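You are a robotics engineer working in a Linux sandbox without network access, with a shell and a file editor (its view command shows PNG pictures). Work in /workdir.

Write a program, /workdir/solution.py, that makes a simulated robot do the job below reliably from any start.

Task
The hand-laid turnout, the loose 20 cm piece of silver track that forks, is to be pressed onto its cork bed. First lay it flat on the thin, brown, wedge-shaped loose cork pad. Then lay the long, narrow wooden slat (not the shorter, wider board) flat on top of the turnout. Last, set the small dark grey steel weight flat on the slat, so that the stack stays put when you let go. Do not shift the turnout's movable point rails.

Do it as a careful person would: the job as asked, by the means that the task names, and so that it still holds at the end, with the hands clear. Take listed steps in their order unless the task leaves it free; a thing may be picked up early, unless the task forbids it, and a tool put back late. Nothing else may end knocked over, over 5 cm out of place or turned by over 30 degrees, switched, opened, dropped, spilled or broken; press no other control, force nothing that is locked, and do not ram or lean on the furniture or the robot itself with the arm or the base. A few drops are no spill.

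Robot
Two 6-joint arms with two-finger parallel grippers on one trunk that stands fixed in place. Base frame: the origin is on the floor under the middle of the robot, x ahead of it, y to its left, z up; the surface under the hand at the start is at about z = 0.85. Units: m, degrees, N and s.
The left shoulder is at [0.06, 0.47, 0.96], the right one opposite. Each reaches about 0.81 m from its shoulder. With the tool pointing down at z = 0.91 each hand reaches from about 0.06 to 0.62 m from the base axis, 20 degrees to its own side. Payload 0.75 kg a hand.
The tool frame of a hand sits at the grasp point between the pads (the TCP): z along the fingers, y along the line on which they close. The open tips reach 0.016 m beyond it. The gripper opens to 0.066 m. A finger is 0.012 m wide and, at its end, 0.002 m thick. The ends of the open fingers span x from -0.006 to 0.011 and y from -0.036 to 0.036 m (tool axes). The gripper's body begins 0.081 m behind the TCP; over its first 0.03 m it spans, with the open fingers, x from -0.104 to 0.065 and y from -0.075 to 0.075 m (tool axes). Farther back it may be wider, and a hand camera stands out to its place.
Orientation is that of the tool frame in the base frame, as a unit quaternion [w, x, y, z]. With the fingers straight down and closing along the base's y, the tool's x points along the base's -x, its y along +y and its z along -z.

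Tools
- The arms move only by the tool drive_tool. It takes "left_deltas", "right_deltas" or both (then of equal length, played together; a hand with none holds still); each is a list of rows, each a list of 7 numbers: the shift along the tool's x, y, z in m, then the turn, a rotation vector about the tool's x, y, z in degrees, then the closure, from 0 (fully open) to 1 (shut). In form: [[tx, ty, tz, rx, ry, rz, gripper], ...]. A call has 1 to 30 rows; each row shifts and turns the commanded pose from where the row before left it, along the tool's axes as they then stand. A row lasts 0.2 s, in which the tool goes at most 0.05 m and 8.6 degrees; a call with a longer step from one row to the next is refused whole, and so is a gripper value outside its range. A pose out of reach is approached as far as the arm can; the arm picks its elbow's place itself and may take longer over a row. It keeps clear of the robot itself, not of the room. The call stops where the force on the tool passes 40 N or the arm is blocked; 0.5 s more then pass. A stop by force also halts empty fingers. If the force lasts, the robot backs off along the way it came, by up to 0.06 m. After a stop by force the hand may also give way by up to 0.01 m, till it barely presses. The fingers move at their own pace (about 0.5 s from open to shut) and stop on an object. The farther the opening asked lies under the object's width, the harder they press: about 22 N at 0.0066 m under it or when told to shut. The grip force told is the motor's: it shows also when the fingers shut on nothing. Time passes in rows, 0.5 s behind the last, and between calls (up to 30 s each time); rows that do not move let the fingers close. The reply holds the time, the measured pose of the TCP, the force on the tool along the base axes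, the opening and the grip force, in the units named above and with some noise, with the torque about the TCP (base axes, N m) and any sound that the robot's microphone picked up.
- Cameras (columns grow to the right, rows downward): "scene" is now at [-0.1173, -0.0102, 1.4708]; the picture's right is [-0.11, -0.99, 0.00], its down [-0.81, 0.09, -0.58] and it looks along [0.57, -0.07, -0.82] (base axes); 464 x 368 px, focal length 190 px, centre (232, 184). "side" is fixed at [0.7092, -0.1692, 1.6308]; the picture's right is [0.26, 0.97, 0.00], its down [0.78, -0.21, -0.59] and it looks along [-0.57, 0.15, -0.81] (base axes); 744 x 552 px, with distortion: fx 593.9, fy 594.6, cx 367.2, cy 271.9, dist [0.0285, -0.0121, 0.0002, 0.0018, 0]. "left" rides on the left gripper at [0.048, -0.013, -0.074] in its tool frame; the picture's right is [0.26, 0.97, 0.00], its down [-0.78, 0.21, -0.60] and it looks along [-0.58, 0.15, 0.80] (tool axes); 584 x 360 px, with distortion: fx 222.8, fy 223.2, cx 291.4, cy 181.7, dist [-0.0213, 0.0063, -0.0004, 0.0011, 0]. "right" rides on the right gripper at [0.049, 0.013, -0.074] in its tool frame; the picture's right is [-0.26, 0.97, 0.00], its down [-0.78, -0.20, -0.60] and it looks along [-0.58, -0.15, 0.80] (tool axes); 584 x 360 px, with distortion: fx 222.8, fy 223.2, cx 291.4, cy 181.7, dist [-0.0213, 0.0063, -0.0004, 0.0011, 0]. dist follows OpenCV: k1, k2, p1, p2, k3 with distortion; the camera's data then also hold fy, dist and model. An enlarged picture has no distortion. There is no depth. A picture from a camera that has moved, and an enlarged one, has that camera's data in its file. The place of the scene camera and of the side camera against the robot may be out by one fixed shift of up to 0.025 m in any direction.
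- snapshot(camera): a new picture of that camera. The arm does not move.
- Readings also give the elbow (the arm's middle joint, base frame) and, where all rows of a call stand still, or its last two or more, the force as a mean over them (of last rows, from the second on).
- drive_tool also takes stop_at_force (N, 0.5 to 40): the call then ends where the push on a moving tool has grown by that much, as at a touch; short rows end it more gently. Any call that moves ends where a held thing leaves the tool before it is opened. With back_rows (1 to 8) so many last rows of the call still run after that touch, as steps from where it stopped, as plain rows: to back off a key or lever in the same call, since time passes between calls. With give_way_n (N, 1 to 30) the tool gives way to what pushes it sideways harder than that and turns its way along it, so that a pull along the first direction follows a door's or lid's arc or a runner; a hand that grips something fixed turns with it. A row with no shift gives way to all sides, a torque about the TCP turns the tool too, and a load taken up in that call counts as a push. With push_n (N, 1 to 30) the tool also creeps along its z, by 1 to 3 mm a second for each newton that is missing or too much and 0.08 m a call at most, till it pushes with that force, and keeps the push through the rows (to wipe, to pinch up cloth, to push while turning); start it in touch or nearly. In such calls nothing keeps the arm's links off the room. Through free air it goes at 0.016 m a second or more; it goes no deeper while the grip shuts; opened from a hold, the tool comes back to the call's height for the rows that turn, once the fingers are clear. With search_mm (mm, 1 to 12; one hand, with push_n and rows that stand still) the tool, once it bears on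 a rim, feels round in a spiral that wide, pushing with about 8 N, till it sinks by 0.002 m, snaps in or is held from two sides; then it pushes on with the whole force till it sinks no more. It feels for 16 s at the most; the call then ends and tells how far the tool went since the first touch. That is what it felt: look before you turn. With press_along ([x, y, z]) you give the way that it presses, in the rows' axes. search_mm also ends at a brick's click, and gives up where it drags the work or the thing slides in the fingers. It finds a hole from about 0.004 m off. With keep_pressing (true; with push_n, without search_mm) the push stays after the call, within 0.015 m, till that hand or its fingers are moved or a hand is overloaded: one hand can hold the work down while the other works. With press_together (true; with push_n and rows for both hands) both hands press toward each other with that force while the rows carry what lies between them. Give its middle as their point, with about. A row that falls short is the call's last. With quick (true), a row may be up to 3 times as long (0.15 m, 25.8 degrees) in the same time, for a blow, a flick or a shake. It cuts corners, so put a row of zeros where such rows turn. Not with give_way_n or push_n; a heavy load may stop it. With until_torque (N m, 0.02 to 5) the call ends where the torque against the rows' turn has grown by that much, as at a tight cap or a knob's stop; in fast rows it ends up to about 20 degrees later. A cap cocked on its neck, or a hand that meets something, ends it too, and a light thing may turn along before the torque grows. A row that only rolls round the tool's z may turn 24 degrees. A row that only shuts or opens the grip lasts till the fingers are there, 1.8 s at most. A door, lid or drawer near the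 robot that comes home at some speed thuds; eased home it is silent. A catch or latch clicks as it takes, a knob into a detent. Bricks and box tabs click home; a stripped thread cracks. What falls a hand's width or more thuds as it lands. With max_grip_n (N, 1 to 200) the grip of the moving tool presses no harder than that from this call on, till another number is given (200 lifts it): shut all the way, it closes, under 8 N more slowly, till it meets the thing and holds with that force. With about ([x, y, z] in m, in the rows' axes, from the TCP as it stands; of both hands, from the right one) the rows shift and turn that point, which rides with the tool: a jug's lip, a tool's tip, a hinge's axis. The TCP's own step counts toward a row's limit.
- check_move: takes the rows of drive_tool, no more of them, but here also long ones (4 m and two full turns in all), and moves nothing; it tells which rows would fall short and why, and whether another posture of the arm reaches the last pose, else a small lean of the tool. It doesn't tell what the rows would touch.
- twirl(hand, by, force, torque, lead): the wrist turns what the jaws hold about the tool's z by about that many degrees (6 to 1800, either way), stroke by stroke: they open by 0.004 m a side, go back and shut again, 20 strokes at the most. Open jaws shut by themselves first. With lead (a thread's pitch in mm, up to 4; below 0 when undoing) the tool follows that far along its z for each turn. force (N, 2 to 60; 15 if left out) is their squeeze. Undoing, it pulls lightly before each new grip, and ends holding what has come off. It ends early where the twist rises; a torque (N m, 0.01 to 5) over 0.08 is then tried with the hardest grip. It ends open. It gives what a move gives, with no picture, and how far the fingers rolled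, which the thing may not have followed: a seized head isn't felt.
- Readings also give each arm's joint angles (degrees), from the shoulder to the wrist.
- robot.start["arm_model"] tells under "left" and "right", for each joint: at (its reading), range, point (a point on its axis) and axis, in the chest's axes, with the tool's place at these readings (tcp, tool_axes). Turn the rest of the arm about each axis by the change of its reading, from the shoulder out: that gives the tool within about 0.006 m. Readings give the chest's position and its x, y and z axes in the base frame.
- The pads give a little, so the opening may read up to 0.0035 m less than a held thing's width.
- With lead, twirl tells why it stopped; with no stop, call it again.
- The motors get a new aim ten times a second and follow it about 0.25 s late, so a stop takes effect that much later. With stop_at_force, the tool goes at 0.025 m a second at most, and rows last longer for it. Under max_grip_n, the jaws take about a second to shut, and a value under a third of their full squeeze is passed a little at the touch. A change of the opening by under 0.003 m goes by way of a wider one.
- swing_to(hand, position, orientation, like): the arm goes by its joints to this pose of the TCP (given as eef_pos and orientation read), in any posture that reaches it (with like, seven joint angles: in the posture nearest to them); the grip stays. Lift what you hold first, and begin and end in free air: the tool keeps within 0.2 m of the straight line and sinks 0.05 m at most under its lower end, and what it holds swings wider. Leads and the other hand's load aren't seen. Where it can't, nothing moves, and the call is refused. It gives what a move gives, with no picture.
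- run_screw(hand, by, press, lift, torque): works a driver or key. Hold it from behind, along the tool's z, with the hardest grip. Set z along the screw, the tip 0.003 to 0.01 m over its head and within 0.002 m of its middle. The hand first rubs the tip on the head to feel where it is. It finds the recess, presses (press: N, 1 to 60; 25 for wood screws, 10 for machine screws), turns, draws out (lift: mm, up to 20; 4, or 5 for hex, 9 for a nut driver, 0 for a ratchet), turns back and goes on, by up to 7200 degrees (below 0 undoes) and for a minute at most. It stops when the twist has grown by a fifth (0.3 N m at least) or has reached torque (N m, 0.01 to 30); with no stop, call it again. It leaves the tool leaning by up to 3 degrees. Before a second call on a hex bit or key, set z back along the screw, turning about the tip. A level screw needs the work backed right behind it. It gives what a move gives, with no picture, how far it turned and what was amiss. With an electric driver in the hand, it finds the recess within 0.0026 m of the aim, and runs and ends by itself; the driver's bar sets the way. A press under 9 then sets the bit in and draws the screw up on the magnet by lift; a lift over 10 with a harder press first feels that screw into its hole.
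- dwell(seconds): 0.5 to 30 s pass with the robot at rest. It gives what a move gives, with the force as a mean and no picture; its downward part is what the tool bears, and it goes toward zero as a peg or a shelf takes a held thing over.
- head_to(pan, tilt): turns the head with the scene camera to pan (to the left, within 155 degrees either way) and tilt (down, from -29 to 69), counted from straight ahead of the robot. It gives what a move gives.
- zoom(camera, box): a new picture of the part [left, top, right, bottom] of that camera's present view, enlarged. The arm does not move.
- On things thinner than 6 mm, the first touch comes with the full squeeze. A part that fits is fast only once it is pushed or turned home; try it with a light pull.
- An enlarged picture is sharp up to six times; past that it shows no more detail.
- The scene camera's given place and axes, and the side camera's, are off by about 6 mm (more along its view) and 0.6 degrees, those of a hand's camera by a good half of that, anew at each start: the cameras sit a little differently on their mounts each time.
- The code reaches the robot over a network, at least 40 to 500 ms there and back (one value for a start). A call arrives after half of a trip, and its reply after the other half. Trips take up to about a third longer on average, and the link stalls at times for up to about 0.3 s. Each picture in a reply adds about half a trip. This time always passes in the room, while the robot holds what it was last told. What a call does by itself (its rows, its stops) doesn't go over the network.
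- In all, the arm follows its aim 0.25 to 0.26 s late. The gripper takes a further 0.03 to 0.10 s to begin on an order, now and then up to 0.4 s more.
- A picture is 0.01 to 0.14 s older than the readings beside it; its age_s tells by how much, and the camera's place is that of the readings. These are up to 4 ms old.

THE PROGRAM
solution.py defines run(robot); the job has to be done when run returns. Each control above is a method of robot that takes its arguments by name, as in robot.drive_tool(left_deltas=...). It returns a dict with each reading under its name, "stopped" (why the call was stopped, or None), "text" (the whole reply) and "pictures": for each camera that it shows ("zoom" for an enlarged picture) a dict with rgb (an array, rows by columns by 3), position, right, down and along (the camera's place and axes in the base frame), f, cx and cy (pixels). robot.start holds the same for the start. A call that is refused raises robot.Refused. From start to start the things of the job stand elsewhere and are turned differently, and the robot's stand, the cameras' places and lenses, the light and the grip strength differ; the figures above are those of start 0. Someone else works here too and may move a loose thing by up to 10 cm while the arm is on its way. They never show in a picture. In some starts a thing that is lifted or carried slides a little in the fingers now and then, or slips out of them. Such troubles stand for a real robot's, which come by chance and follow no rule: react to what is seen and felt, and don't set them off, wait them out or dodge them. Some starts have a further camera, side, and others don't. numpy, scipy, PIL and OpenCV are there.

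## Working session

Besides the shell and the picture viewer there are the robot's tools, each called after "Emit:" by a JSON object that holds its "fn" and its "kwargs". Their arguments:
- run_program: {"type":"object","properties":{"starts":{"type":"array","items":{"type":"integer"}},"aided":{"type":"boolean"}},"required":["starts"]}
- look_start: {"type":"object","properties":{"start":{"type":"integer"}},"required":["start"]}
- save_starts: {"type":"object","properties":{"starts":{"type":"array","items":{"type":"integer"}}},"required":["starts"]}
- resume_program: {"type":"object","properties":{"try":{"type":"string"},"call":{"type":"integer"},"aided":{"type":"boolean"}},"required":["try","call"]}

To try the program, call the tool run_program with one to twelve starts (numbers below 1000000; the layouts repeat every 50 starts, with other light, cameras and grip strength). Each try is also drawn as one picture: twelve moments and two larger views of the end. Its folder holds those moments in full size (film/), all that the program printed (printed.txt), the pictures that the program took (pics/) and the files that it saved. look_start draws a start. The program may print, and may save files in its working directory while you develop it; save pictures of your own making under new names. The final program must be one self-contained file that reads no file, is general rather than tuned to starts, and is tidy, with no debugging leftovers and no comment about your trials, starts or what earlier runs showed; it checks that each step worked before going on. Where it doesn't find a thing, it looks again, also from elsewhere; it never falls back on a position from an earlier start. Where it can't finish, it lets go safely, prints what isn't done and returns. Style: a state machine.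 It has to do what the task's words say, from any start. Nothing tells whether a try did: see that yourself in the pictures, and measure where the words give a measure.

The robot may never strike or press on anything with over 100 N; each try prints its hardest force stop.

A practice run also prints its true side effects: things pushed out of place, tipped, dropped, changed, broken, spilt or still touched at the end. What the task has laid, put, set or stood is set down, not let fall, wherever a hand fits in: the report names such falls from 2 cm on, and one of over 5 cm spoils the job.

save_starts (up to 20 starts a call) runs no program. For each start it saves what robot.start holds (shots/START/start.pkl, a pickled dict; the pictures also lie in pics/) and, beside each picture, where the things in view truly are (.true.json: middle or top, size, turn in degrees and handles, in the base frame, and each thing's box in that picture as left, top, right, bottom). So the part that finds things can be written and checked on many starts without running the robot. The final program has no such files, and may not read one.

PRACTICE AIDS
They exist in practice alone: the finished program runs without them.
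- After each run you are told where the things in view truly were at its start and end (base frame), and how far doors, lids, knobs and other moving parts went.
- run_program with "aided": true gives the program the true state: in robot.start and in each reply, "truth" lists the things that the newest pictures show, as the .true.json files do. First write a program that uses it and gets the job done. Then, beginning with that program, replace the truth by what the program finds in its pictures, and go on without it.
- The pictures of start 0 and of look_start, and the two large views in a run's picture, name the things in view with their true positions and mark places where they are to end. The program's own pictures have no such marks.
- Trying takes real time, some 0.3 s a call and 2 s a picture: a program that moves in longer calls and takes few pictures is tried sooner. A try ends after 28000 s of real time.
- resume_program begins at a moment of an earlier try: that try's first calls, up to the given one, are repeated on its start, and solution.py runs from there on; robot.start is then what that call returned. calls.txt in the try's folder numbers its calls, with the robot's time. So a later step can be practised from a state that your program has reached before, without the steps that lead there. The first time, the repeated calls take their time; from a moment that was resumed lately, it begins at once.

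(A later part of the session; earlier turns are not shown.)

```bash
cd /workdir; python3 sm.py 013 | cut -c1-330; echo; python3 tr.py 013_start10 0 62 look,down,settle,rub,pinch,squeeze,find | cut -c1-200
```

```text
013_start0 calls 144 carries 4 T(7 -0.3 -1 z854) S(0 -1.9 0 z858) W(-1 0.6 0 z870) padmove 1 blades 0.1/0.2 |  | regfail 0 
013_start1 calls 386 carries 12 T(-1 1.2 0 z854) S(-1 -0.3 -1 z858) W(168 -51.0 22 z860) padmove 1 blades 0.0/0.0 | 58 left arm: stopped in row 1 (left hand): the held thing left ; 148 the slat is not where it was; 183 the slat is not where it was; 214 the slat is not where it was; 247 the slat is not where it was; 277 the slat 
013_start3 calls 101 carries 3 T(1 2.0 0 z854) S(-3 1.4 -1 z858) W(1 0.2 0 z870) padmove 3 blades 0.0/0.0 |  | regfail 0 
013_start4 calls 364 carries 10 T(6 0.0 0 z854) S(327 123.1 48 z852) W(-156 46.3 -55 z860) padmove 1 blades 0.0/0.0 | 25 the turnout is not properly between the fingers; 85 left arm: stopped in row 3 (left hand): the force on the too; 125 left arm: stopped in row 3 (left hand): the force on the too; 162 left arm: stopped in row 
013_start5 calls 132 carries 4 T(2 -0.7 0 z854) S(-6 0.1 0 z858) W(3 1.4 0 z870) padmove 2 blades 0.0/0.0 |  | regfail 0 
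013_start7 calls 162 carries 5 T(2 0.5 0 z854) S(-4 -0.3 0 z858) W(0 -0.0 0 z870) padmove 0 blades 0.0/0.0 |  | regfail 0 
013_start8 calls 184 carries 6 T(3 1.0 0 z854) S(-2 -1.2 0 z858) W(-1 -1.0 0 z870) padmove 0 blades 0.0/0.0 | 12 the turnout is not where it was | regfail 0 
013_start9 calls 173 carries 6 T(7 1.1 0 z854) S(-2 1.6 -1 z858) W(-0 1.0 0 z870) padmove 0 blades 0.0/0.0 | 12 the turnout is not where it was | regfail 0 
013_start10 calls 251 carries 9 T(2 0.9 0 z854) S(-5 0.5 4 z858) W(3 -0.5 -1 z870) padmove 81 blades 0.0/0.1 | 28 the cork pad is not where it was; 54 right arm: stopped in row 10 (right hand): the held thing le; 95 the slat is not where it was; 152 right arm: stopped in row 7 (right hand): the held thing lef | regfail 0 
013_start11 calls 181 carries 6 T(2 1.8 0 z854) S(-2 1.0 1 z858) W(-0 -1.0 -1 z870) padmove 3 blades 0.0/0.0 | 12 the turnout is not where it was | regfail 0 
013_start12 calls 229 carries 8 T(4 0.2 -1 z854) S(1 1.9 0 z858) W(-1 -0.1 0 z870) padmove 1 blades 0.0/0.0 | 60 left arm: stopped in row 13 (left hand): the held thing left; 83 left arm: stopped in row 8 (left hand): the held thing left ; 107 right arm: stopped in row 1 (right hand): the held thing lef; 195 right arm: stopped i
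013_start13 calls 164 carries 5 T(5 0.2 -1 z854) S(-3 0.3 0 z858) W(-1 0.6 0 z870) padmove 1 blades 0.0/0.0 |  | regfail 0 

0 start prepare  << T(359, 40, 851, -90.0, 90, 3) P(455, -35, 851, -16.0, 0, 3) S(435, 172, 852, 4.0, 0, 4) W(360, 259, 860, 65.0, 0, 20) BAR0.0 BLADES0.0
6 zoom calibrated [True, True] [0.13 0.09 0. ] 1.02 ;survey
8 zoom decide ;PLAN turnout right offset -0.037055351439555136 flip 0 pitch 8 seat [ 0.45 -0.04 0.85] -12 cost 4.4 ;approach
10 snaps  confirm turnout [ 0.37 0. -0.21] score 0.84 share 0.78
12 snaps  confirm turnout [-0.08 0.23 -0.17] score 0.87 share 1.00
14 drive grasp
23 drive   << T(361, 39, 851, -90.0, 90, 3)
24 drive  grasped [ 2.86 -0.6 0.44] [ 0.38 -0.54 0.35]  << T(361, 40, 851, -90.0, 90, 3)
25 drive   << T(361, 40, 866, -89.0, 81, 34)
26 snaps transport ; travel 24
27 drive   << T(424, -92, 867, -99.0, 81, 35) P(459, -112, 851, -42.0, 0, 3)
28 snaps  confirm cork pad [ 3.75 -2.17 1.52] score 0.36 share 0.28 ;TROUBLE the cork pad is not where it was ;recover ;transport ; travel 24
29 drive   << T(363, 40, 866, -91.0, 81, 35) P(458, -113, 851, -43.0, 0, 3)
30 drive   << T(365, 41, 860, -90.0, 85, 21)
32 drive set_down  << T(365, 40, 855, -90.0, 87, 12)
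33 drive   << T(366, 40, 855, -90.0, 88, 9)
34 drive   << T(367, 40, 853, -89.0, 89, 7)
35 drive  landed [-0.03 -0.34 0.14] [-0.03 0.28 0.07] ;let_go  << T(367, 40, 851, -90.0, 90, 3)
38 swing survey
40 zoom decide ;PLAN turnout right offset -0.037055351439555136 flip 0 pitch 16 seat [ 0.45 -0.12 0.85] -39 cost 5.3 ;approach
42 snaps  confirm turnout [ 0.08 0.08 -0.17] score 0.89 share 0.90
44 snaps  confirm turnout [-0.52 0.15 -0.17] score 0.87 share 1.00
45 drive grasp
50 drive   << T(368, 41, 851, -89.0, 90, 3)
51 drive  grasped [2.3 0.32 0.71] [ 0.11 -0.49 0.1 ]
52 drive   << T(368, 40, 864, -89.0, 82, 31)
53 snaps transport ; travel 24  << T(368, 40, 865, -89.0, 82, 31)
54 drive TROUBLE right arm: stopped in row 10 (right hand): the held thing left the tool; the commanded pose is now the measured one ;recover ;let_go STOP stopped in row 10 (right hand): the held << T
57 swing survey
59 zoom decide ;PLAN turnout right offset -0.037055351439555136 flip 0 pitch 0 seat [ 0.45 -0.12 0.85] -39 cost 0.5 ;approach
61 snaps  confirm turnout [ 0.22 0.08 -0.08] score 0.87 share 1.00
```

```bash
cd /workdir && ls && wc -l src/*.py && cat build.sh && cat src/c_job.py
```

```text
__pycache__
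base0.py
build.sh
det.pkl
dv.py
jl.pkl
jl.py
kin0.py
lab.py
maps.pkl
pic.py
pics
runs
shots
sm.py
solution.py
src
src_v1
src_v2
start0
survey.py
t1.py
t10.py
t11.py
t12.py
t13.py
t14.py
t15.py
t16.py
t17.py
t18.py
t19.py
t2.py
t20.py
t21.py
t22.py
t23.py
t24.py
t25.py
t26.py
t27.py
t28.py
t29.py
t3.py
t30.py
t31.py
t32.py
t33.py
t34.py
t35.py
t36.py
t4.py
t5.py
t6.py
t7.py
t8.py
t9.py
tr.py
v
vis0.py
  307 src/a_base.py
  162 src/a_shapes.py
  290 src/b_arm.py
  423 src/c_job.py
   24 src/dev.py
   41 src/x_collect.py
   39 src/x_grasp.py
   21 src/x_ident.py
 1307 total
cd /workdir/src; cat a_base.py a_shapes.py b_arm.py c_job.py dev.py > ../solution.py; python3 -m py_compile ../solution.py


# ---------------------------------------------------------------- the bench as a whole

class Scene:
    """What the head's camera shows: the map of the bench and the places of the things on it."""

    CLUTTER_HEIGHT = 0.032

    def __init__(self, robot):
        self.robot, self.places, self.earlier = robot, {}, {}
        robot.head_to(pan=0, tilt=52)
        whole = View(robot.snapshot(camera="scene")["pictures"]["scene"])
        size = np.array(whole.log.shape[1::-1]) * whole.focal[0] / 740
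        middles = whole.project([(0.37, 0.215, BENCH_Z), (0.37, -0.205, BENCH_Z)])
        self.boxes = [[int(value) for value in (*(middle - size / 2), *(middle + size / 2))] for middle in middles]
        self.tilt, self.rise = np.eye(3), 0.0
        self.photograph()

    def photograph(self):
        self.pictures = [self.robot.zoom(camera="scene", box=box)["pictures"]["zoom"] for box in self.boxes]
        self.earlier, self.places = {**self.earlier, **self.places}, {}
        self._draw_map()

    def _draw_map(self):
        views = [View(picture) for picture in self.pictures]
        for view in views:
            view.pose = pose(view.eye + (0, 0, self.rise), self.tilt @ view.pose[:3, :3])
        self.bench = BenchMap(views)

    def calibrate(self, hand_views):
        """Corrects the camera's tilt by pictures of the hands' cameras and its height by the things' sizes."""
        equations = [self.bench.register(view, search=True) for view in hand_views]
        self.tilt = turn(camera_tilt([equation for equation in equations if equation]))
        self._draw_map()
        scale = np.mean([shape.apparent_size(self.bench) or 1 for shape in (TURNOUT, SLAT)])
        self.rise = (self.bench.eye[2] - BENCH_Z) * (1 / scale - 1)
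        note('calibrated', [e is not None for e in equations], turn_vector(self.tilt), round(scale, 4))
        self._draw_map()

    def locate(self, view):
        """Seeks the things that are still missing in a map, from the top of the stack down."""
        for shape in STACK[::-1]:
            if shape not in self.places:
                self._seek(shape, view)
            if shape in self.places:
                view = view.without(shape.body(self.places[shape], 0.001))

    def _seek(self, shape, view):
        earlier = self.earlier.get(shape)
        note(dump=('known', view, shape.name, earlier))
        place = shape.find(view, [] if earlier is None else [earlier])
        if place is not None:
            place = self._rest(shape, place, view.eye)
        if earlier is not None:     # within the stack, edges crowd and hide each other: what the hands knew holds
            covered = bool(self.load_on(shape, earlier))
            if place is None:
                place = earlier if covered else None
            elif (covered or earlier[2, 3] > BENCH_Z) and all(np.abs(shape.offset(earlier, place)) < (0.005, 0.0035, 3)):
                place = earlier
        if place is not None:
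            self.places[shape] = place

    def _rest(self, shape, place, eye):
        """Slides a place along the line of sight until it rests on the bench or on a thing lower in the stack."""
        def at_level(level):
            sight = eye - (place @ shape.face)[:3, 3]
            x, y, _ = place[:3, 3] + sight * (level - place[2, 3]) / sight[2]
            return level_pose(x, y, level, yaw_of(place))

        for lower in STACK[:STACK.index(shape)][::-1]:
            if lower in self.earlier:
                lifted = at_level(self.earlier[lower][2, 3] + lower.height)
                if all(np.abs(lower.offset(self.earlier[lower], lifted)[:2]) < (lower.length / 2, lower.width / 2)):
                    return lifted
        return at_level(BENCH_Z)

    def load_on(self, shape, place):
        """The things later in the stack that lie on a thing at this place."""
        return [upper for upper in STACK[STACK.index(shape) + 1:] if upper in self.places
                and overlap(upper.footprint(self.places[upper]), shape.footprint(place))]

    def seat(self, shape):
        """Where a thing belongs: centred on the one before it in the stack."""
        support = STACK[STACK.index(shape) - 1]
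        return self.places[support] @ pose((0, 0, support.height))

    def unseated(self):
        """The things from the first one on that is not seen to lie on its seat."""
        for index in range(1, len(STACK)):
            support, shape = STACK[index - 1:index + 1]
            if support not in self.places or shape not in self.places or any(
                    np.abs(shape.offset(self.seat(shape), self.places[shape]))
                    > (0.015, 0.0055, 15 if shape is WEIGHT else 6)):
                return STACK[index:]
        return ()

    def _clutter(self, size):
        """Where the map shows something other than bare wood or the job's things, at least `size` mm thick."""
        mask = shrink(grow(~self.bench.wood, 4), 4) & self.bench.clear
        for shape, place in self.places.items():
            mask &= ~self.bench.covered_by(shape.body(place, 0.007))
        return grow(shrink(mask, size // 2), size // 2 - 2)

    def room(self, moved):
        """A function that tells how far places (complex) are from the bench's edge and from all but one thing."""
        bench = self.bench
        taken = self._clutter(8) | ~bench.clear
        for shape, place in self.places.items():
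            if shape is not moved:
                taken |= bench.covered_by(shape.footprint(place, 0.002))
        if moved is not TURNOUT:
            taken |= bench.covered_by(TURNOUT.footprint(self.seat(TURNOUT)))
        distance = cv2.distanceTransform((~taken).astype(np.uint8), cv2.DIST_L2, 3) / 1000

        def room(places):
            rows = np.clip((1000 * (places.real - bench.XS[0])).astype(int), 0, len(bench.XS) - 1)
            columns = np.clip((1000 * (places.imag - bench.YS[0])).astype(int), 0, len(bench.YS) - 1)
            return distance[rows, columns]
        return room

    def highest_under(self, moved, way):
        """The level of the highest top that a thing passes over on its way through these places."""
        level, clutter = BENCH_Z, self._clutter(22)
        for place in way:
            swept = moved.footprint(raised(place, BENCH_Z - place[2, 3]), 0.012)
            if clutter[self.bench.covered_by(swept)].any():
                return BENCH_Z + self.CLUTTER_HEIGHT
            for shape, other in self.places.items():
                if shape is not moved and overlap(swept, shape.footprint(other)):
                    level = max(level, other[2, 3] + shape.height)
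        return level


# ---------------------------------------------------------------- planning

EASY_STRETCH, FULL_STRETCH = 0.57, 0.598


def flat(place):
    """A place as a position and a heading, both complex."""
    return place[:3, 3] @ (1, 1j, 0), np.exp(1j * np.radians(yaw_of(place)))


class Grip:
    """How a hand takes a thing: at which of its holds, which way round, and leaning by how much."""

    def __init__(self, arm, shape, hold, flip, pitch):
        self.arm, self.shape, self.flip, self.pitch = arm, shape, flip, pitch
        self.frame, self.width = hold
        self.offset = self.frame[0, 3]

    @classmethod
    def choices(cls, arms, shape):
        return [cls(arm, shape, hold, flip, pitch) for arm in arms for hold in shape.holds
                for flip in (0, 180) for pitch in (0, -8, 8, -16, 16, -24, 24)]

    def hand(self, place):
        """The hand's pose on the thing: fingertips level with its underside, or higher on the tall weight."""
        height = 0.0043 * abs(np.sin(np.radians(self.pitch))) + (0.004 if self.shape is WEIGHT else 0)
        lean = pose(rotation=turn((0, -self.pitch, 0)))
        return place @ self.frame @ level_pose(0, 0, height, self.flip) @ lean @ FINGERS_DOWN @ pose(-TIP)

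    def cost(self, start, goal):
        """How awkward it is to carry the thing between flat places (also arrays of them); infinite if impossible."""
        pitch, length = np.radians(self.pitch), HAND_LENGTH + TIP[2]
        height = BENCH_Z + 0.03 + length * np.cos(pitch)
        tips = [position + self.offset * heading for position, heading in (start, goal)]
        twists = [np.angle(heading * (-1 if self.flip else 1) / self.arm.bearing(tip))
                  for tip, (_, heading) in zip(tips, (start, goal))]
        stretch = 0
        for share in np.linspace(0, 1, 5):
            tip = tips[0] + share * (tips[1] - tips[0])
            ahead = np.exp(1j * (np.angle(self.arm.bearing(tip)) + twists[0] + share * (twists[1] - twists[0])))
            stretch = np.maximum(stretch, self.arm.stretch(tip - length * np.sin(pitch) * ahead, height))
        twist = np.degrees(np.maximum(np.abs(twists[0]), np.abs(twists[1])))
        cost = ((np.maximum(stretch - EASY_STRETCH, 0) / 0.01) ** 2 + (self.pitch / 8) ** 2 + (twist / 130) ** 2
                + ((self.offset - self.shape.holds[0][0][0, 3]) / (0.005 if self.shape is TURNOUT else 0.015)) ** 2 + np.abs(twists[1] - twists[0]) / 4)
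        return np.where((stretch < FULL_STRETCH) & (twist < 155), cost, np.inf)

    def crowding(self, place, room):
        """The cost of other things lying where the open fingers come down."""
        position, heading = flat(place)
        fingers = position + heading * (self.offset + np.array([1j, -1j]) * (self.width / 2 + 0.007))
        return (max(0, 0.01 - room(fingers).min()) / 0.003) ** 2


def plan_transfer(scene, arms, shape, aside):
    """The grip and the goal for the next carry: to the thing's seat if one hand can do that and it is
    not to go aside, else to a free spot from where it can be brought there."""
    place, room = scene.places[shape], scene.room(shape)
    grips = Grip.choices(arms, shape)
    seats = [scene.seat(shape if not aside else TURNOUT) @ level_pose(0, 0, 0, flip)
             for flip in range(0, 360, shape.period)]
    crowding = [grip.crowding(place, room) for grip in grips]
    options = [] if aside else [(grip.cost(flat(place), flat(seat)) + crowd, grip, seat, "seat")
                                for grip, crowd in zip(grips, crowding) for seat in seats]
    xs, ys, yaws = np.meshgrid(np.arange(0.18, 0.52, 0.015), np.arange(-0.3, 0.3, 0.015), np.arange(0, 360, 15))
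    positions, headings = (xs + 1j * ys).ravel(), np.exp(1j * np.radians(yaws.ravel()))
    axis = np.linspace(-0.5, 0.5, 15)[:, None] * (shape.length - shape.width)
    space = room(positions + headings * axis).min(0) - 0.7 * shape.width
    usable = (space > 0.006) & (room(positions) > shape.width / 2 + 0.02)
    spots = positions[usable], headings[usable]
    if usable.any():
        onward = np.min([grip.cost(spots, flat(seat)) for grip in grips for seat in seats], 0)
        detour = 8 + np.minimum(onward, 60) + (np.maximum(0.025 - space[usable], 0) / 0.01) ** 2
        if not aside:
            detour[np.isinf(onward) | (np.abs(spots[0] - flat(place)[0]) < 0.03)] = np.inf
        for grip, crowd in zip(grips, crowding):
            costs = grip.cost(flat(place), spots) + crowd + detour
            position, heading = spots[0][costs.argmin()], spots[1][costs.argmin()]
            options.append((costs.min(), grip,
                            level_pose(position.real, position.imag, BENCH_Z, np.angle(heading, deg=True)), "spot"))
    cost, *plan = min(options, key=lambda option: option[0], default=(np.inf,))
    if np.isinf(cost):
        raise Trouble(f"no hand can bring the {shape.name} to its place")
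    note('PLAN', shape.name, plan[0].arm.side, 'offset', plan[0].offset, 'flip', plan[0].flip, 'pitch', plan[0].pitch, plan[2], plan[1][:3, 3], round(yaw_of(plan[1])), 'cost %.1f' % cost)
    return plan


# ---------------------------------------------------------------- the job

class Job:
    """A state machine: each state is a method that returns the next one."""

    MAX_TROUBLES, MAX_CARRIES = 8, 16
    CLEARANCE = {TURNOUT: 0.021, SLAT: 0.014, WEIGHT: 0.013}    # the turnout's far end may sag in the fingers
    HIGHEST_CARRY = BENCH_Z + 0.045
    LOOKOUTS = ((0.42, 0.22), (0.42, 0.05), (0.3, 0.05), (0.3, 0.22))

    def __init__(self, robot):
        self.robot = robot
        self.arms = [Arm(robot, side) for side in ("left", "right")]
        self.first_views = [(View(robot.start["pictures"][arm.side]), arm.joints) for arm in self.arms]
        self.scene = None
        self.grip = self.goal = None        # of the carry under way
        self.purpose = None                 # of that carry: "seat", "spot" or "back"
        self.held = None                    # the thing's pose in the hand's frame
        self.troubles = self.carries = 0

    def run(self):
        state = self.prepare
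        while state:
            note(state.__name__)
            try:
                state = state()
            except (Trouble, self.robot.Refused, cv2.error, np.linalg.LinAlgError) as trouble:
                print(f"{state.__name__}: {trouble}")
                note('TROUBLE', trouble)
                self.troubles += 1
                state = self.recover if self.troubles < 2 * self.MAX_TROUBLES else self.report

    # ---- states

    def prepare(self):
        """Clears the head's view, maps the bench and ties the arms to that map."""
        for arm in self.arms:
            arm.park()
        self.scene = Scene(self.robot)
        self.scene.calibrate([view for view, _ in self.first_views])
        for arm, (view, joints) in zip(self.arms, self.first_views):
            if self.scene.bench.register(view, search=True):
                arm.learn(view, joints)
        return self.survey

    def survey(self):
        """Finds all things anew, with the hands clear."""
        self.scene.photograph()
        self.scene.locate(self.scene.bench)
        if self.troubles > self.MAX_TROUBLES or self.carries > self.MAX_CARRIES or not self.scene.unseated():
            return self.report
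        return self.look_around if self.missing() else self.decide

    def look_around(self):
        """Seeks what the head's camera misses with the hands' cameras."""
        for arm in self.arms:
            for x, y in self.LOOKOUTS:
                if self.missing():
                    arm.move(arm.within_reach(arm.upright(x, y, BENCH_Z + 0.16), 0.585), step=0.04)
                    self.scene.locate(BenchMap([arm.look(self.scene.bench)]))
            arm.park()
        if self.missing():
            raise Trouble("not found: " + ", ".join(self.missing()))
        return self.decide if self.scene.unseated() else self.report

    def decide(self):
        """Plans the next carry: the lowest thing that is not on its seat, or first what is in its way."""
        scene = self.scene
        shape, *later = scene.unseated()
        in_the_way = scene.load_on(shape, scene.places[shape]) + [
            other for other in later
            if overlap(other.footprint(scene.places[other], 0.008), shape.footprint(scene.seat(shape)))]
        shape = max(in_the_way, key=STACK.index, default=shape)
        self.grip, self.goal, self.purpose = plan_transfer(scene, self.arms, shape, bool(in_the_way))
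        self.carries += 1
        return self.approach

    def approach(self):
        """Brings the open fingers down over the thing, looking twice whether it is still there."""
        grip, arm, shape = self.grip, self.grip.arm, self.grip.shape
        arm.asked_opening = grip.width + 0.016
        arm.move(arm.within_reach(raised(grip.hand(self.scene.places[shape]), 0.085), 0.585), step=0.04)
        hand = grip.hand(self.confirm(shape))
        clear = 0.024 if shape is WEIGHT else 0.009
        arm.move(raised(hand, clear + 0.025), raised(hand, clear + 0.005), step=0.012)
        arm.settle(grip.hand(self.confirm(shape)), clear)
        return self.grasp

    def grasp(self):
        """Takes the thing by its sides; the thin ones need the fingertips down on what they lie on."""
        grip, arm, shape = self.grip, self.grip.arm, self.grip.shape
        place = self.scene.places[shape]
        hand = grip.hand(place)
        if shape is TURNOUT or shape is SLAT and place[2, 3] == BENCH_Z:
            arm.touch(hand, grip.width + 0.008)
        else:
            arm.lower(hand)
        if not arm.pinch(grip.width):
            raise Trouble(f"the {shape.name} is not properly between the fingers")
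        note('   grasped', gap(hand, arm.hand)[0] * 1e3, gap(hand, arm.hand)[1])
        along, _, up = carry(inverse(place), arm.hand[:3, 3]) - carry(inverse(place), hand[:3, 3])
        self.held = inverse(hand) @ place @ pose((-along, 0, -up))
        arm.move(raised(arm.hand, 0.008), raised(arm.hand, self.CLEARANCE[shape]), step=0.008)
        self.check_load()
        return self.transport

    def transport(self):
        """Carries the thing over its goal. It stops beside a seat first, to see the support."""
        arm, shape = self.grip.arm, self.grip.shape
        if self.purpose == "seat":
            above = raised(self.goal @ inverse(self.held), 0.03)
            sides = [pose(self.goal[:3, :3] @ (0, side, 0) + above[:3, :3] @ (0.025, 0, 0) * (1, 1, 0)) @ above
                     for side in (0.05, -0.05)]
            self.travel(arm.within_reach(min(sides, key=lambda hand: abs(arm.bearing(flat(hand)[0]))), 0.592))
            on_seat = inverse(self.scene.seat(shape)) @ self.goal
            self.confirm(STACK[STACK.index(shape) - 1], self.check_load())
            self.goal = self.scene.seat(shape) @ on_seat
        self.travel(self.goal @ inverse(self.held))
        arm.move(raised(self.goal, 0.013) @ inverse(self.held), step=0.01)
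        self.check_load()
        arm.settle(self.goal @ inverse(self.held), 0.008)
        return self.set_down

    def set_down(self):
        arm, shape = self.grip.arm, self.grip.shape
        arm.lower(self.goal @ inverse(self.held))
        landed = arm.hand @ self.held
        note('   landed', gap(self.goal, landed)[0] * 1e3, gap(self.goal, landed)[1])
        self.scene.places[shape] = level_pose(*landed[:2, 3], self.goal[2, 3], yaw_of(landed))
        return self.let_go

    def let_go(self):
        """Opens the fingers a little, draws them straight up and clears the view."""
        arm, self.held = self.grip.arm, None
        arm.set_opening(self.grip.width + 0.012)
        if arm.hand[2, 3] < BENCH_Z + 0.08:
            arm.move(raised(arm.hand, 0.01), raised(arm.hand, 0.03),
                     arm.within_reach(raised(arm.hand, 0.09), 0.585), step=0.015)
        arm.park()
        self.grip = None
        return self.survey

    def recover(self):
        """Puts back what the hand still holds, or puts it down on the spot if that has failed too."""
        if self.grip is None:
            for arm in self.arms:
                arm.park()
            return self.survey if self.scene else self.prepare
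        if not self.holding():
            return self.let_go
        if self.purpose != "back":
            self.goal, self.purpose = self.scene.places[self.grip.shape], "back"
            return self.transport
        here = self.grip.arm.hand @ self.held
        self.goal = level_pose(*here[:2, 3], BENCH_Z, yaw_of(here))
        return self.set_down

    def report(self):
        left = self.scene.unseated() if self.scene else STACK[1:]
        for shape in left:
            print(f"Not done: the {shape.name} is not seen lying on the {STACK[STACK.index(shape) - 1].name}.")
        if not left:
            print("Done: turnout on the cork pad, slat on the turnout, weight on the slat.")

    # ---- steps and checks that the states share

    def missing(self):
        return [shape.name for shape in STACK if shape not in self.scene.places]

    def holding(self):
        return self.held is not None and self.grip.arm.opening > self.grip.width - 0.004

    def travel(self, hand):
        """Carries the load over to the hand's pose, just high enough to clear what lies on the way."""
        arm, shape = self.grip.arm, self.grip.shape
        below = self.scene.highest_under(shape, [step @ self.held for step in arm.route(hand, step=0.015)])
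        level = min(below + self.CLEARANCE[shape], self.HIGHEST_CARRY)
        note('   travel %.0f' % (1e3 * (level - BENCH_Z)))
        start, end = [raised(step, level - (step @ self.held)[2, 3]) for step in (arm.hand, hand)]
        arm.move(start, end, step=0.02)

    def confirm(self, shape, view=None):
        """Makes sure with the hand's camera that a thing still lies where it was; returns its place."""
        view = view or self.grip.arm.look(self.scene.bench)
        known = self.scene.places[shape]
        place, score, share = shape.fit(view, known)
        _, sideways, turned = shape.offset(known, place)
        note(dump=('confirm', view, shape.name, known))
        note('   confirm', shape.name, shape.offset(known, place) * (1e3, 1e3, 1), 'score %.2f share %.2f' % (score, share))
        if score < 0.55:
            raise Trouble(f"the {shape.name} is not where it was")
        if abs(sideways) > 0.002 or abs(turned) > 2.5:
            self.scene.places[shape] = known @ level_pose(0, sideways, 0, turned)
        return self.scene.places[shape]

    def check_load(self):
        """Makes sure that the thing is still in the fingers; returns the hand's picture without it."""
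        arm, shape = self.grip.arm, self.grip.shape
        if not self.holding():
            raise Trouble(f"the {shape.name} has slipped out")
        view = arm.look(self.scene.bench, shape.body(self.held, 0.004))
        note(dump=('load', view, shape.name, arm.hand @ self.held, arm.hand))
        return view.without(shape.body(arm.hand @ self.held, 0.002))
```

```bash
cd /workdir && cat src/b_arm.py
```

```text
# ---------------------------------------------------------------- arms

class Trouble(Exception):
    """A step did not work out; the job goes on from a fresh look at the bench."""


class Chain:
    """The kinematics of one arm, in its six moving joints (degrees)."""

    JOINTS = [0, 1, 3, 4, 5, 6]

    def __init__(self, model, chest):
        self.rest = np.array(model["at"])[self.JOINTS]
        self.limits = np.array(model["range"])[self.JOINTS]
        self.points = carry(chest, model["point"])[self.JOINTS]
        axes = np.array(model["axis"])[self.JOINTS] @ chest[:3, :3].T
        self.axes = axes / np.linalg.norm(axes, axis=1)[:, None]
        self.tool = chest @ pose(model["tcp"], Rotation.from_matrix(np.array(model["tool_axes"]).T).as_matrix())

    def _links(self, joints):
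        links = [np.eye(4)]
        for axis, point, angle in zip(self.axes, self.points, joints - self.rest):
            rotation = turn(axis * angle)
            links.append(links[-1] @ pose(point - rotation @ point, rotation))
        return links

    def forward(self, joints):
        return self._links(joints)[-1] @ self.tool

    def solve(self, target, joints):
        """The joints nearest to the given ones that reach the target, or come as near as they can."""
        joints = np.array(joints, float)
        for _ in range(30):
            links = self._links(joints)
            tool = links[-1] @ self.tool
            shift, spin = gap(tool, target)
            if np.abs(shift).max() < 1e-5 and np.abs(spin).max() < 2e-3:
                break
            axes = np.array([link[:3, :3] @ axis for link, axis in zip(links, self.axes)])
            levers = tool[:3, 3] - [carry(link, point) for link, point in zip(links, self.points)]
            jacobian = np.vstack([np.cross(axes, levers).T, axes.T])
            error = np.append(np.degrees(shift), spin)
            step = np.linalg.solve(jacobian.T @ jacobian + 1e-6 * np.eye(6), jacobian.T @ error)
            joints += step * min(1, 25 / np.abs(step).max())
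            joints[2] = max(joints[2], 19)
        return joints


class Arm:
    """One arm, steered by where its hand truly is on the bench map.

    Each picture of the hand's camera refines the model of the joints' offsets. Friction holds
    each joint back by a lag that depends on the way it turns; the commands lead by that lag.
    """

    MODEL_SPREAD = np.array([2.0] * 6 + [0.001] * 3 + [0.3] * 3 + [0.015, 0.015, 0.003] + [0.3, 0.3, 0.6])
    LAG = np.array([[-0.15, 0.28, -0.03, -0.1, -0.3, -0.15],       # of a joint that turns up
                    [0.15, 2.45, 0.85, 0.1, 0.22, 0.15]])          # of one that turns down
    DEAD_BAND = np.array([0.08, 0.25, 0.15, 0.2, 0.2, 0.3])        # no joint is reversed for less

    def __init__(self, robot, side):
        start = robot.start
        self.robot, self.side = robot, side
        self.chain = Chain(start["arm_model"][side],
                           pose(start["chest position"], np.array(start["chest axes"]).T))
        self.shoulder = self.chain.points[1]
        self.lag, self.drift, self.way = self.LAG, np.zeros((2, 6)), np.zeros(6)
        self.asked_opening = FULL_OPENING
        self.sightings = []
        self.model, self.nudge = np.zeros(18), np.eye(4)
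        self._read(start)
        self.aim = self.joints.copy()
        view = View(start["pictures"][side])
        view.pose = inverse(self.reading) @ view.pose
        view.fit_fingers(self.opening)
        self.mount = view.pose

    def _read(self, reply):
        w, x, y, z = reply[self.side + "_orientation"]
        self.reading = pose(reply[self.side + "_eef_pos"], Rotation.from_quat([x, y, z, w]).as_matrix())
        self.joints = self.chain.solve(self.reading, np.array(reply[self.side + "_joint angles"])[Chain.JOINTS])
        self.opening = reply[self.side + "_gripper_width"]
        self.grip_force = reply[self.side + "_grasp_force"]

    # ---- where the hand is

    @staticmethod
    def _frames(model):
        """The map's pose against the robot and the camera's against its drawn place."""
        middle = np.array([0.35, 0, BENCH_Z])
        rotation = turn(model[15:18])
        return pose(middle + model[12:15] - rotation @ middle, rotation), pose(model[6:9], turn(model[9:12]))

    def _predict(self, model, joints):
        outer, inner = self._frames(model)
        return outer @ self.chain.forward(joints + model[:6]) @ inner

    @property
    def hand(self):
        return self.nudge @ self._predict(self.model, self.joints)

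    def joints_for(self, hand, near):
        outer, inner = self._frames(self.model)
        target = inverse(self.nudge @ outer) @ hand @ inverse(inner)
        return self.chain.solve(target, near + self.model[:6]) - self.model[:6]

    def learn(self, view, joints):
        """Takes in a registered picture of the hand's camera, made at these joints."""
        hand = view.pose @ inverse(self.mount)
        self.sightings = [sighting for sighting in self.sightings[-11:]
                          if np.abs(sighting[0] - joints).max() > 3] + [(joints, hand)]

        def misfit(scaled):
            gaps = [gap(self._predict(scaled * self.MODEL_SPREAD, at), seen) for at, seen in self.sightings]
            return np.concatenate([scaled] + [np.append(shift / 0.0005, spin / 0.12) for shift, spin in gaps])

        self.model = least_squares(misfit, self.model / self.MODEL_SPREAD, max_nfev=4).x * self.MODEL_SPREAD
        self.nudge = hand @ inverse(self._predict(self.model, joints))

    def look(self, bench, held=None):
        """A picture of the hand's camera with its true pose. `held` are the corners of a load, in the hand's frame."""
        view = View(self.robot.snapshot(camera=self.side)["pictures"][self.side])
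        view.hide_fingers()
        for search in (False, True):
            view.pose = self.hand @ self.mount
            backdrop = view if held is None else view.without(carry(self.hand, held))
            if bench.register(backdrop, search):
                note('   look', *[g * k for g, k in zip(gap(self.hand, backdrop.pose @ inverse(self.mount)), (1e3, 1))], search)
                self.learn(backdrop, self.joints)
                break
            note('   registration failed', search)
        view.pose = self.hand @ self.mount
        return view

    def bearing(self, places):
        """Direction and distance from the shoulder to places on the map, as complex numbers."""
        return places - self._shoulder() @ (1, 1j, 0)

    def _shoulder(self):
        return carry(self.nudge @ self._frames(self.model)[0], self.shoulder)

    def stretch(self, wrists, height):
        """How far from the shoulder the wrist is at these places (complex) and this height."""
        return np.hypot(np.abs(self.bearing(wrists)), height - self._shoulder()[2])

    def within_reach(self, hand, limit):
        """The hand's pose, drawn toward the shoulder as far as it takes to keep the stretch within the limit."""
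        wrist = carry(hand, (0, 0, -HAND_LENGTH))
        out = self.bearing(wrist @ (1, 1j, 0))
        back = out * min(0, np.sqrt(limit ** 2 - (wrist[2] - self._shoulder()[2]) ** 2) / abs(out) - 1)
        return pose((back.real, back.imag, 0)) @ hand

    # ---- moving

    def _drive(self, aims, **options):
        """Sends one row for each set of commanded joints."""
        rows, last = [], self.chain.forward(self.aim)
        closure = float(np.clip(1 - self.asked_opening / FULL_OPENING, 0, 1))
        for aim in aims:
            goal = self.chain.forward(aim)
            shift, spin = gap(last, goal)
            count = int(max(np.linalg.norm(shift) / 0.048, np.linalg.norm(spin) / 8.4)) + 1
            for step in [between(last, goal, (k + 1) / count) for k in range(count)]:
                delta = inverse(last) @ step
                rows.append([*map(float, delta[:3, 3]), *map(float, turn_vector(delta[:3, :3])), closure])
                last = step
        for first in range(0, len(rows), 30):
            reply = self.robot.drive_tool(**{self.side + "_deltas": rows[first:first + 30]}, **options)
            self._read(reply)
            if reply["stopped"]:
                self.aim, self.way = self.joints.copy(), np.zeros(6)
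                raise Trouble(f"{self.side} arm: {reply['stopped']}")
        self.aim = aims[-1]

    def _load(self, hand):
        """Each joint's lag against its usual one: the shoulder's grows with the reach."""
        return np.array([1, np.linalg.norm((hand[:3, 3] - self.shoulder)[:2]) / 0.5, 1, 1, 1, 1])

    def _follow(self, hands, free):
        """Leads the hand through the poses, a row each. In free air it also learns the lags."""
        joints, aim, aims, start = self.joints, self.aim, [], self.hand[:3, 3]
        for hand in hands:
            goal = self.joints_for(hand, joints)
            moving = ((goal - joints) * self.way > 0) | (np.abs(goal - joints) > self.DEAD_BAND)
            self.way = np.where(moving, np.sign(goal - joints), self.way)
            lags = self._load(hand) * self.lag + np.exp(-np.linalg.norm(hand[:3, 3] - start) / 0.02) * self.drift
            aim = np.where(moving, goal - np.where(self.way > 0, *lags), aim)
            joints = np.where(moving, goal, joints)
            aims.append(aim)
        self._drive(aims + aims[-1:])
        if free:
            extra = np.clip(self.joints - self.aim - self._load(self.hand) * self.lag, -0.6, 0.6)
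            extra *= [self.way > 0, self.way < 0]
            self.lag, self.drift = self.lag + 0.12 * extra, 0.7 * extra

    def _twist(self, hand):
        """How far the hand is turned against the line of the arm; the wrist cannot pass half a turn."""
        return wrap(yaw_of(hand @ FINGERS_DOWN) - np.angle(self.bearing(hand[:3, 3] @ (1, 1j, 0)), deg=True))

    def route(self, *goals, step=0.025):
        """Straight ways from one goal to the next; the wrist turns the way that its joint allows."""
        hands = [self.hand]
        for goal in goals:
            start = hands[-1]
            twist = self._twist(goal) - self._twist(start)
            swing = twist + wrap(yaw_of(goal @ FINGERS_DOWN) - yaw_of(start @ FINGERS_DOWN) - twist)
            unturned = pose(goal[:3, 3], turn((0, 0, -swing)) @ goal[:3, :3])
            shift, lean = gap(start, unturned)
            count = int(max(np.linalg.norm(shift) / step, np.linalg.norm(lean) / 4, abs(swing) / 7)) + 1
            for share in np.arange(1, count + 1) / count:
                hand = between(start, unturned, share)
                hands.append(pose(hand[:3, 3], turn((0, 0, share * swing)) @ hand[:3, :3]))
        return hands

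    def move(self, *goals, step=0.025, free=True):
        self._follow(self.route(*goals, step=step)[1:], free)

    def height_over(self, goal):
        return self.hand[2, 3] - goal[2, 3]

    def settle(self, goal, height):
        """Corrects the hand until it stands over the goal, at the height or a little under it."""
        for _ in range(6):
            shift, spin = gap(self.hand, goal)
            now = self.height_over(goal)
            note('   settle', shift * 1e3, spin)
            if np.hypot(*shift[:2]) < 0.0013 and np.abs(spin).max() < 0.7 and -0.003 < now - height < 0.0015:
                return
            self.move(raised(goal, now - 0.0003 if -0.002 < now - height < 0 else height), step=0.003)
        if np.hypot(*gap(self.hand, goal)[0][:2]) > 0.004:
            raise Trouble(f"the {self.side} hand does not get to its goal")

    def _sink(self, goal, depth):
        """Lowers the hand toward the goal and past it, yielding the height asked for after each small step."""
        height = self.height_over(goal)
        while height > -depth:
            height = min(height, self.height_over(goal)) - np.clip(height / 3, 0.001, 0.004)
            self.move(raised(goal, height), step=0.002, free=height > 0.003)
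            note('   down %.1f' % (height * 1e3), gap(goal, self.hand)[0] * 1e3, gap(goal, self.hand)[1])
            yield height

    def lower(self, goal):
        """Lowers the hand until it is at the goal or no longer follows."""
        for height in self._sink(goal, 0.003):
            if not 0.0007 < self.height_over(goal) < height + 0.003:
                return

    def touch(self, goal, opening):
        """Lowers the hand until it stalls or the fingertips rub, which shows as force in a short closing stroke."""
        self.asked_opening = opening + 0.0035
        for height in self._sink(goal, 0.008):
            if min(height, self.height_over(goal)) < 0.002:
                self.set_opening(opening)
                note('   rub %.1f %.1f' % (self.grip_force, 1e3 * (self.opening - opening)))
                if self.grip_force > 0.9 or height < min(self.height_over(goal) - 0.0028, -0.0015):
                    return
                self.asked_opening = opening + 0.0035
        raise Trouble(f"the {self.side} hand finds nothing to land on")

    def upright(self, x, y, z):
        """The hand pointing down, with y counted toward the arm's own side."""
        return pose((x, y if self.side == "left" else -y, z)) @ FINGERS_DOWN

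    def park(self):
        """Swings the hand out of the head's view, by its joints."""
        target = self.upright(0.26, 0.37, 1.12)
        x, y, z, w = Rotation.from_matrix(target[:3, :3]).as_quat()
        like = np.insert(self.chain.solve(target, self.chain.rest), 2, 0)
        self._read(self.robot.swing_to(hand=self.side, position=[float(v) for v in target[:3, 3]],
                                       orientation=[float(v) for v in (w, x, y, z)],
                                       like=[float(v) for v in like]))
        self.aim, self.way = self.chain.solve(target, self.joints), np.zeros(6)

    def set_opening(self, opening, limit=200):
        self.asked_opening = opening
        self._drive([self.aim], max_grip_n=limit)

    def pinch(self, width):
        """Closes slowly, so as not to jolt the thing, and squeezes once it is there. Tells whether it is."""
        for limit in (7, 7, 11, 16):
            self.set_opening(width - 0.005, limit)
            note('   pinch', limit, '%.1f %.1f' % (self.opening * 1e3, self.grip_force))
            if self.opening < width + 0.001:
                break
        if abs(self.opening - width) < 0.003:
            self.set_opening(0)
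            note('   squeeze %.1f %.1f' % (self.opening * 1e3, self.grip_force))
        return abs(self.opening - width) < 0.003
```

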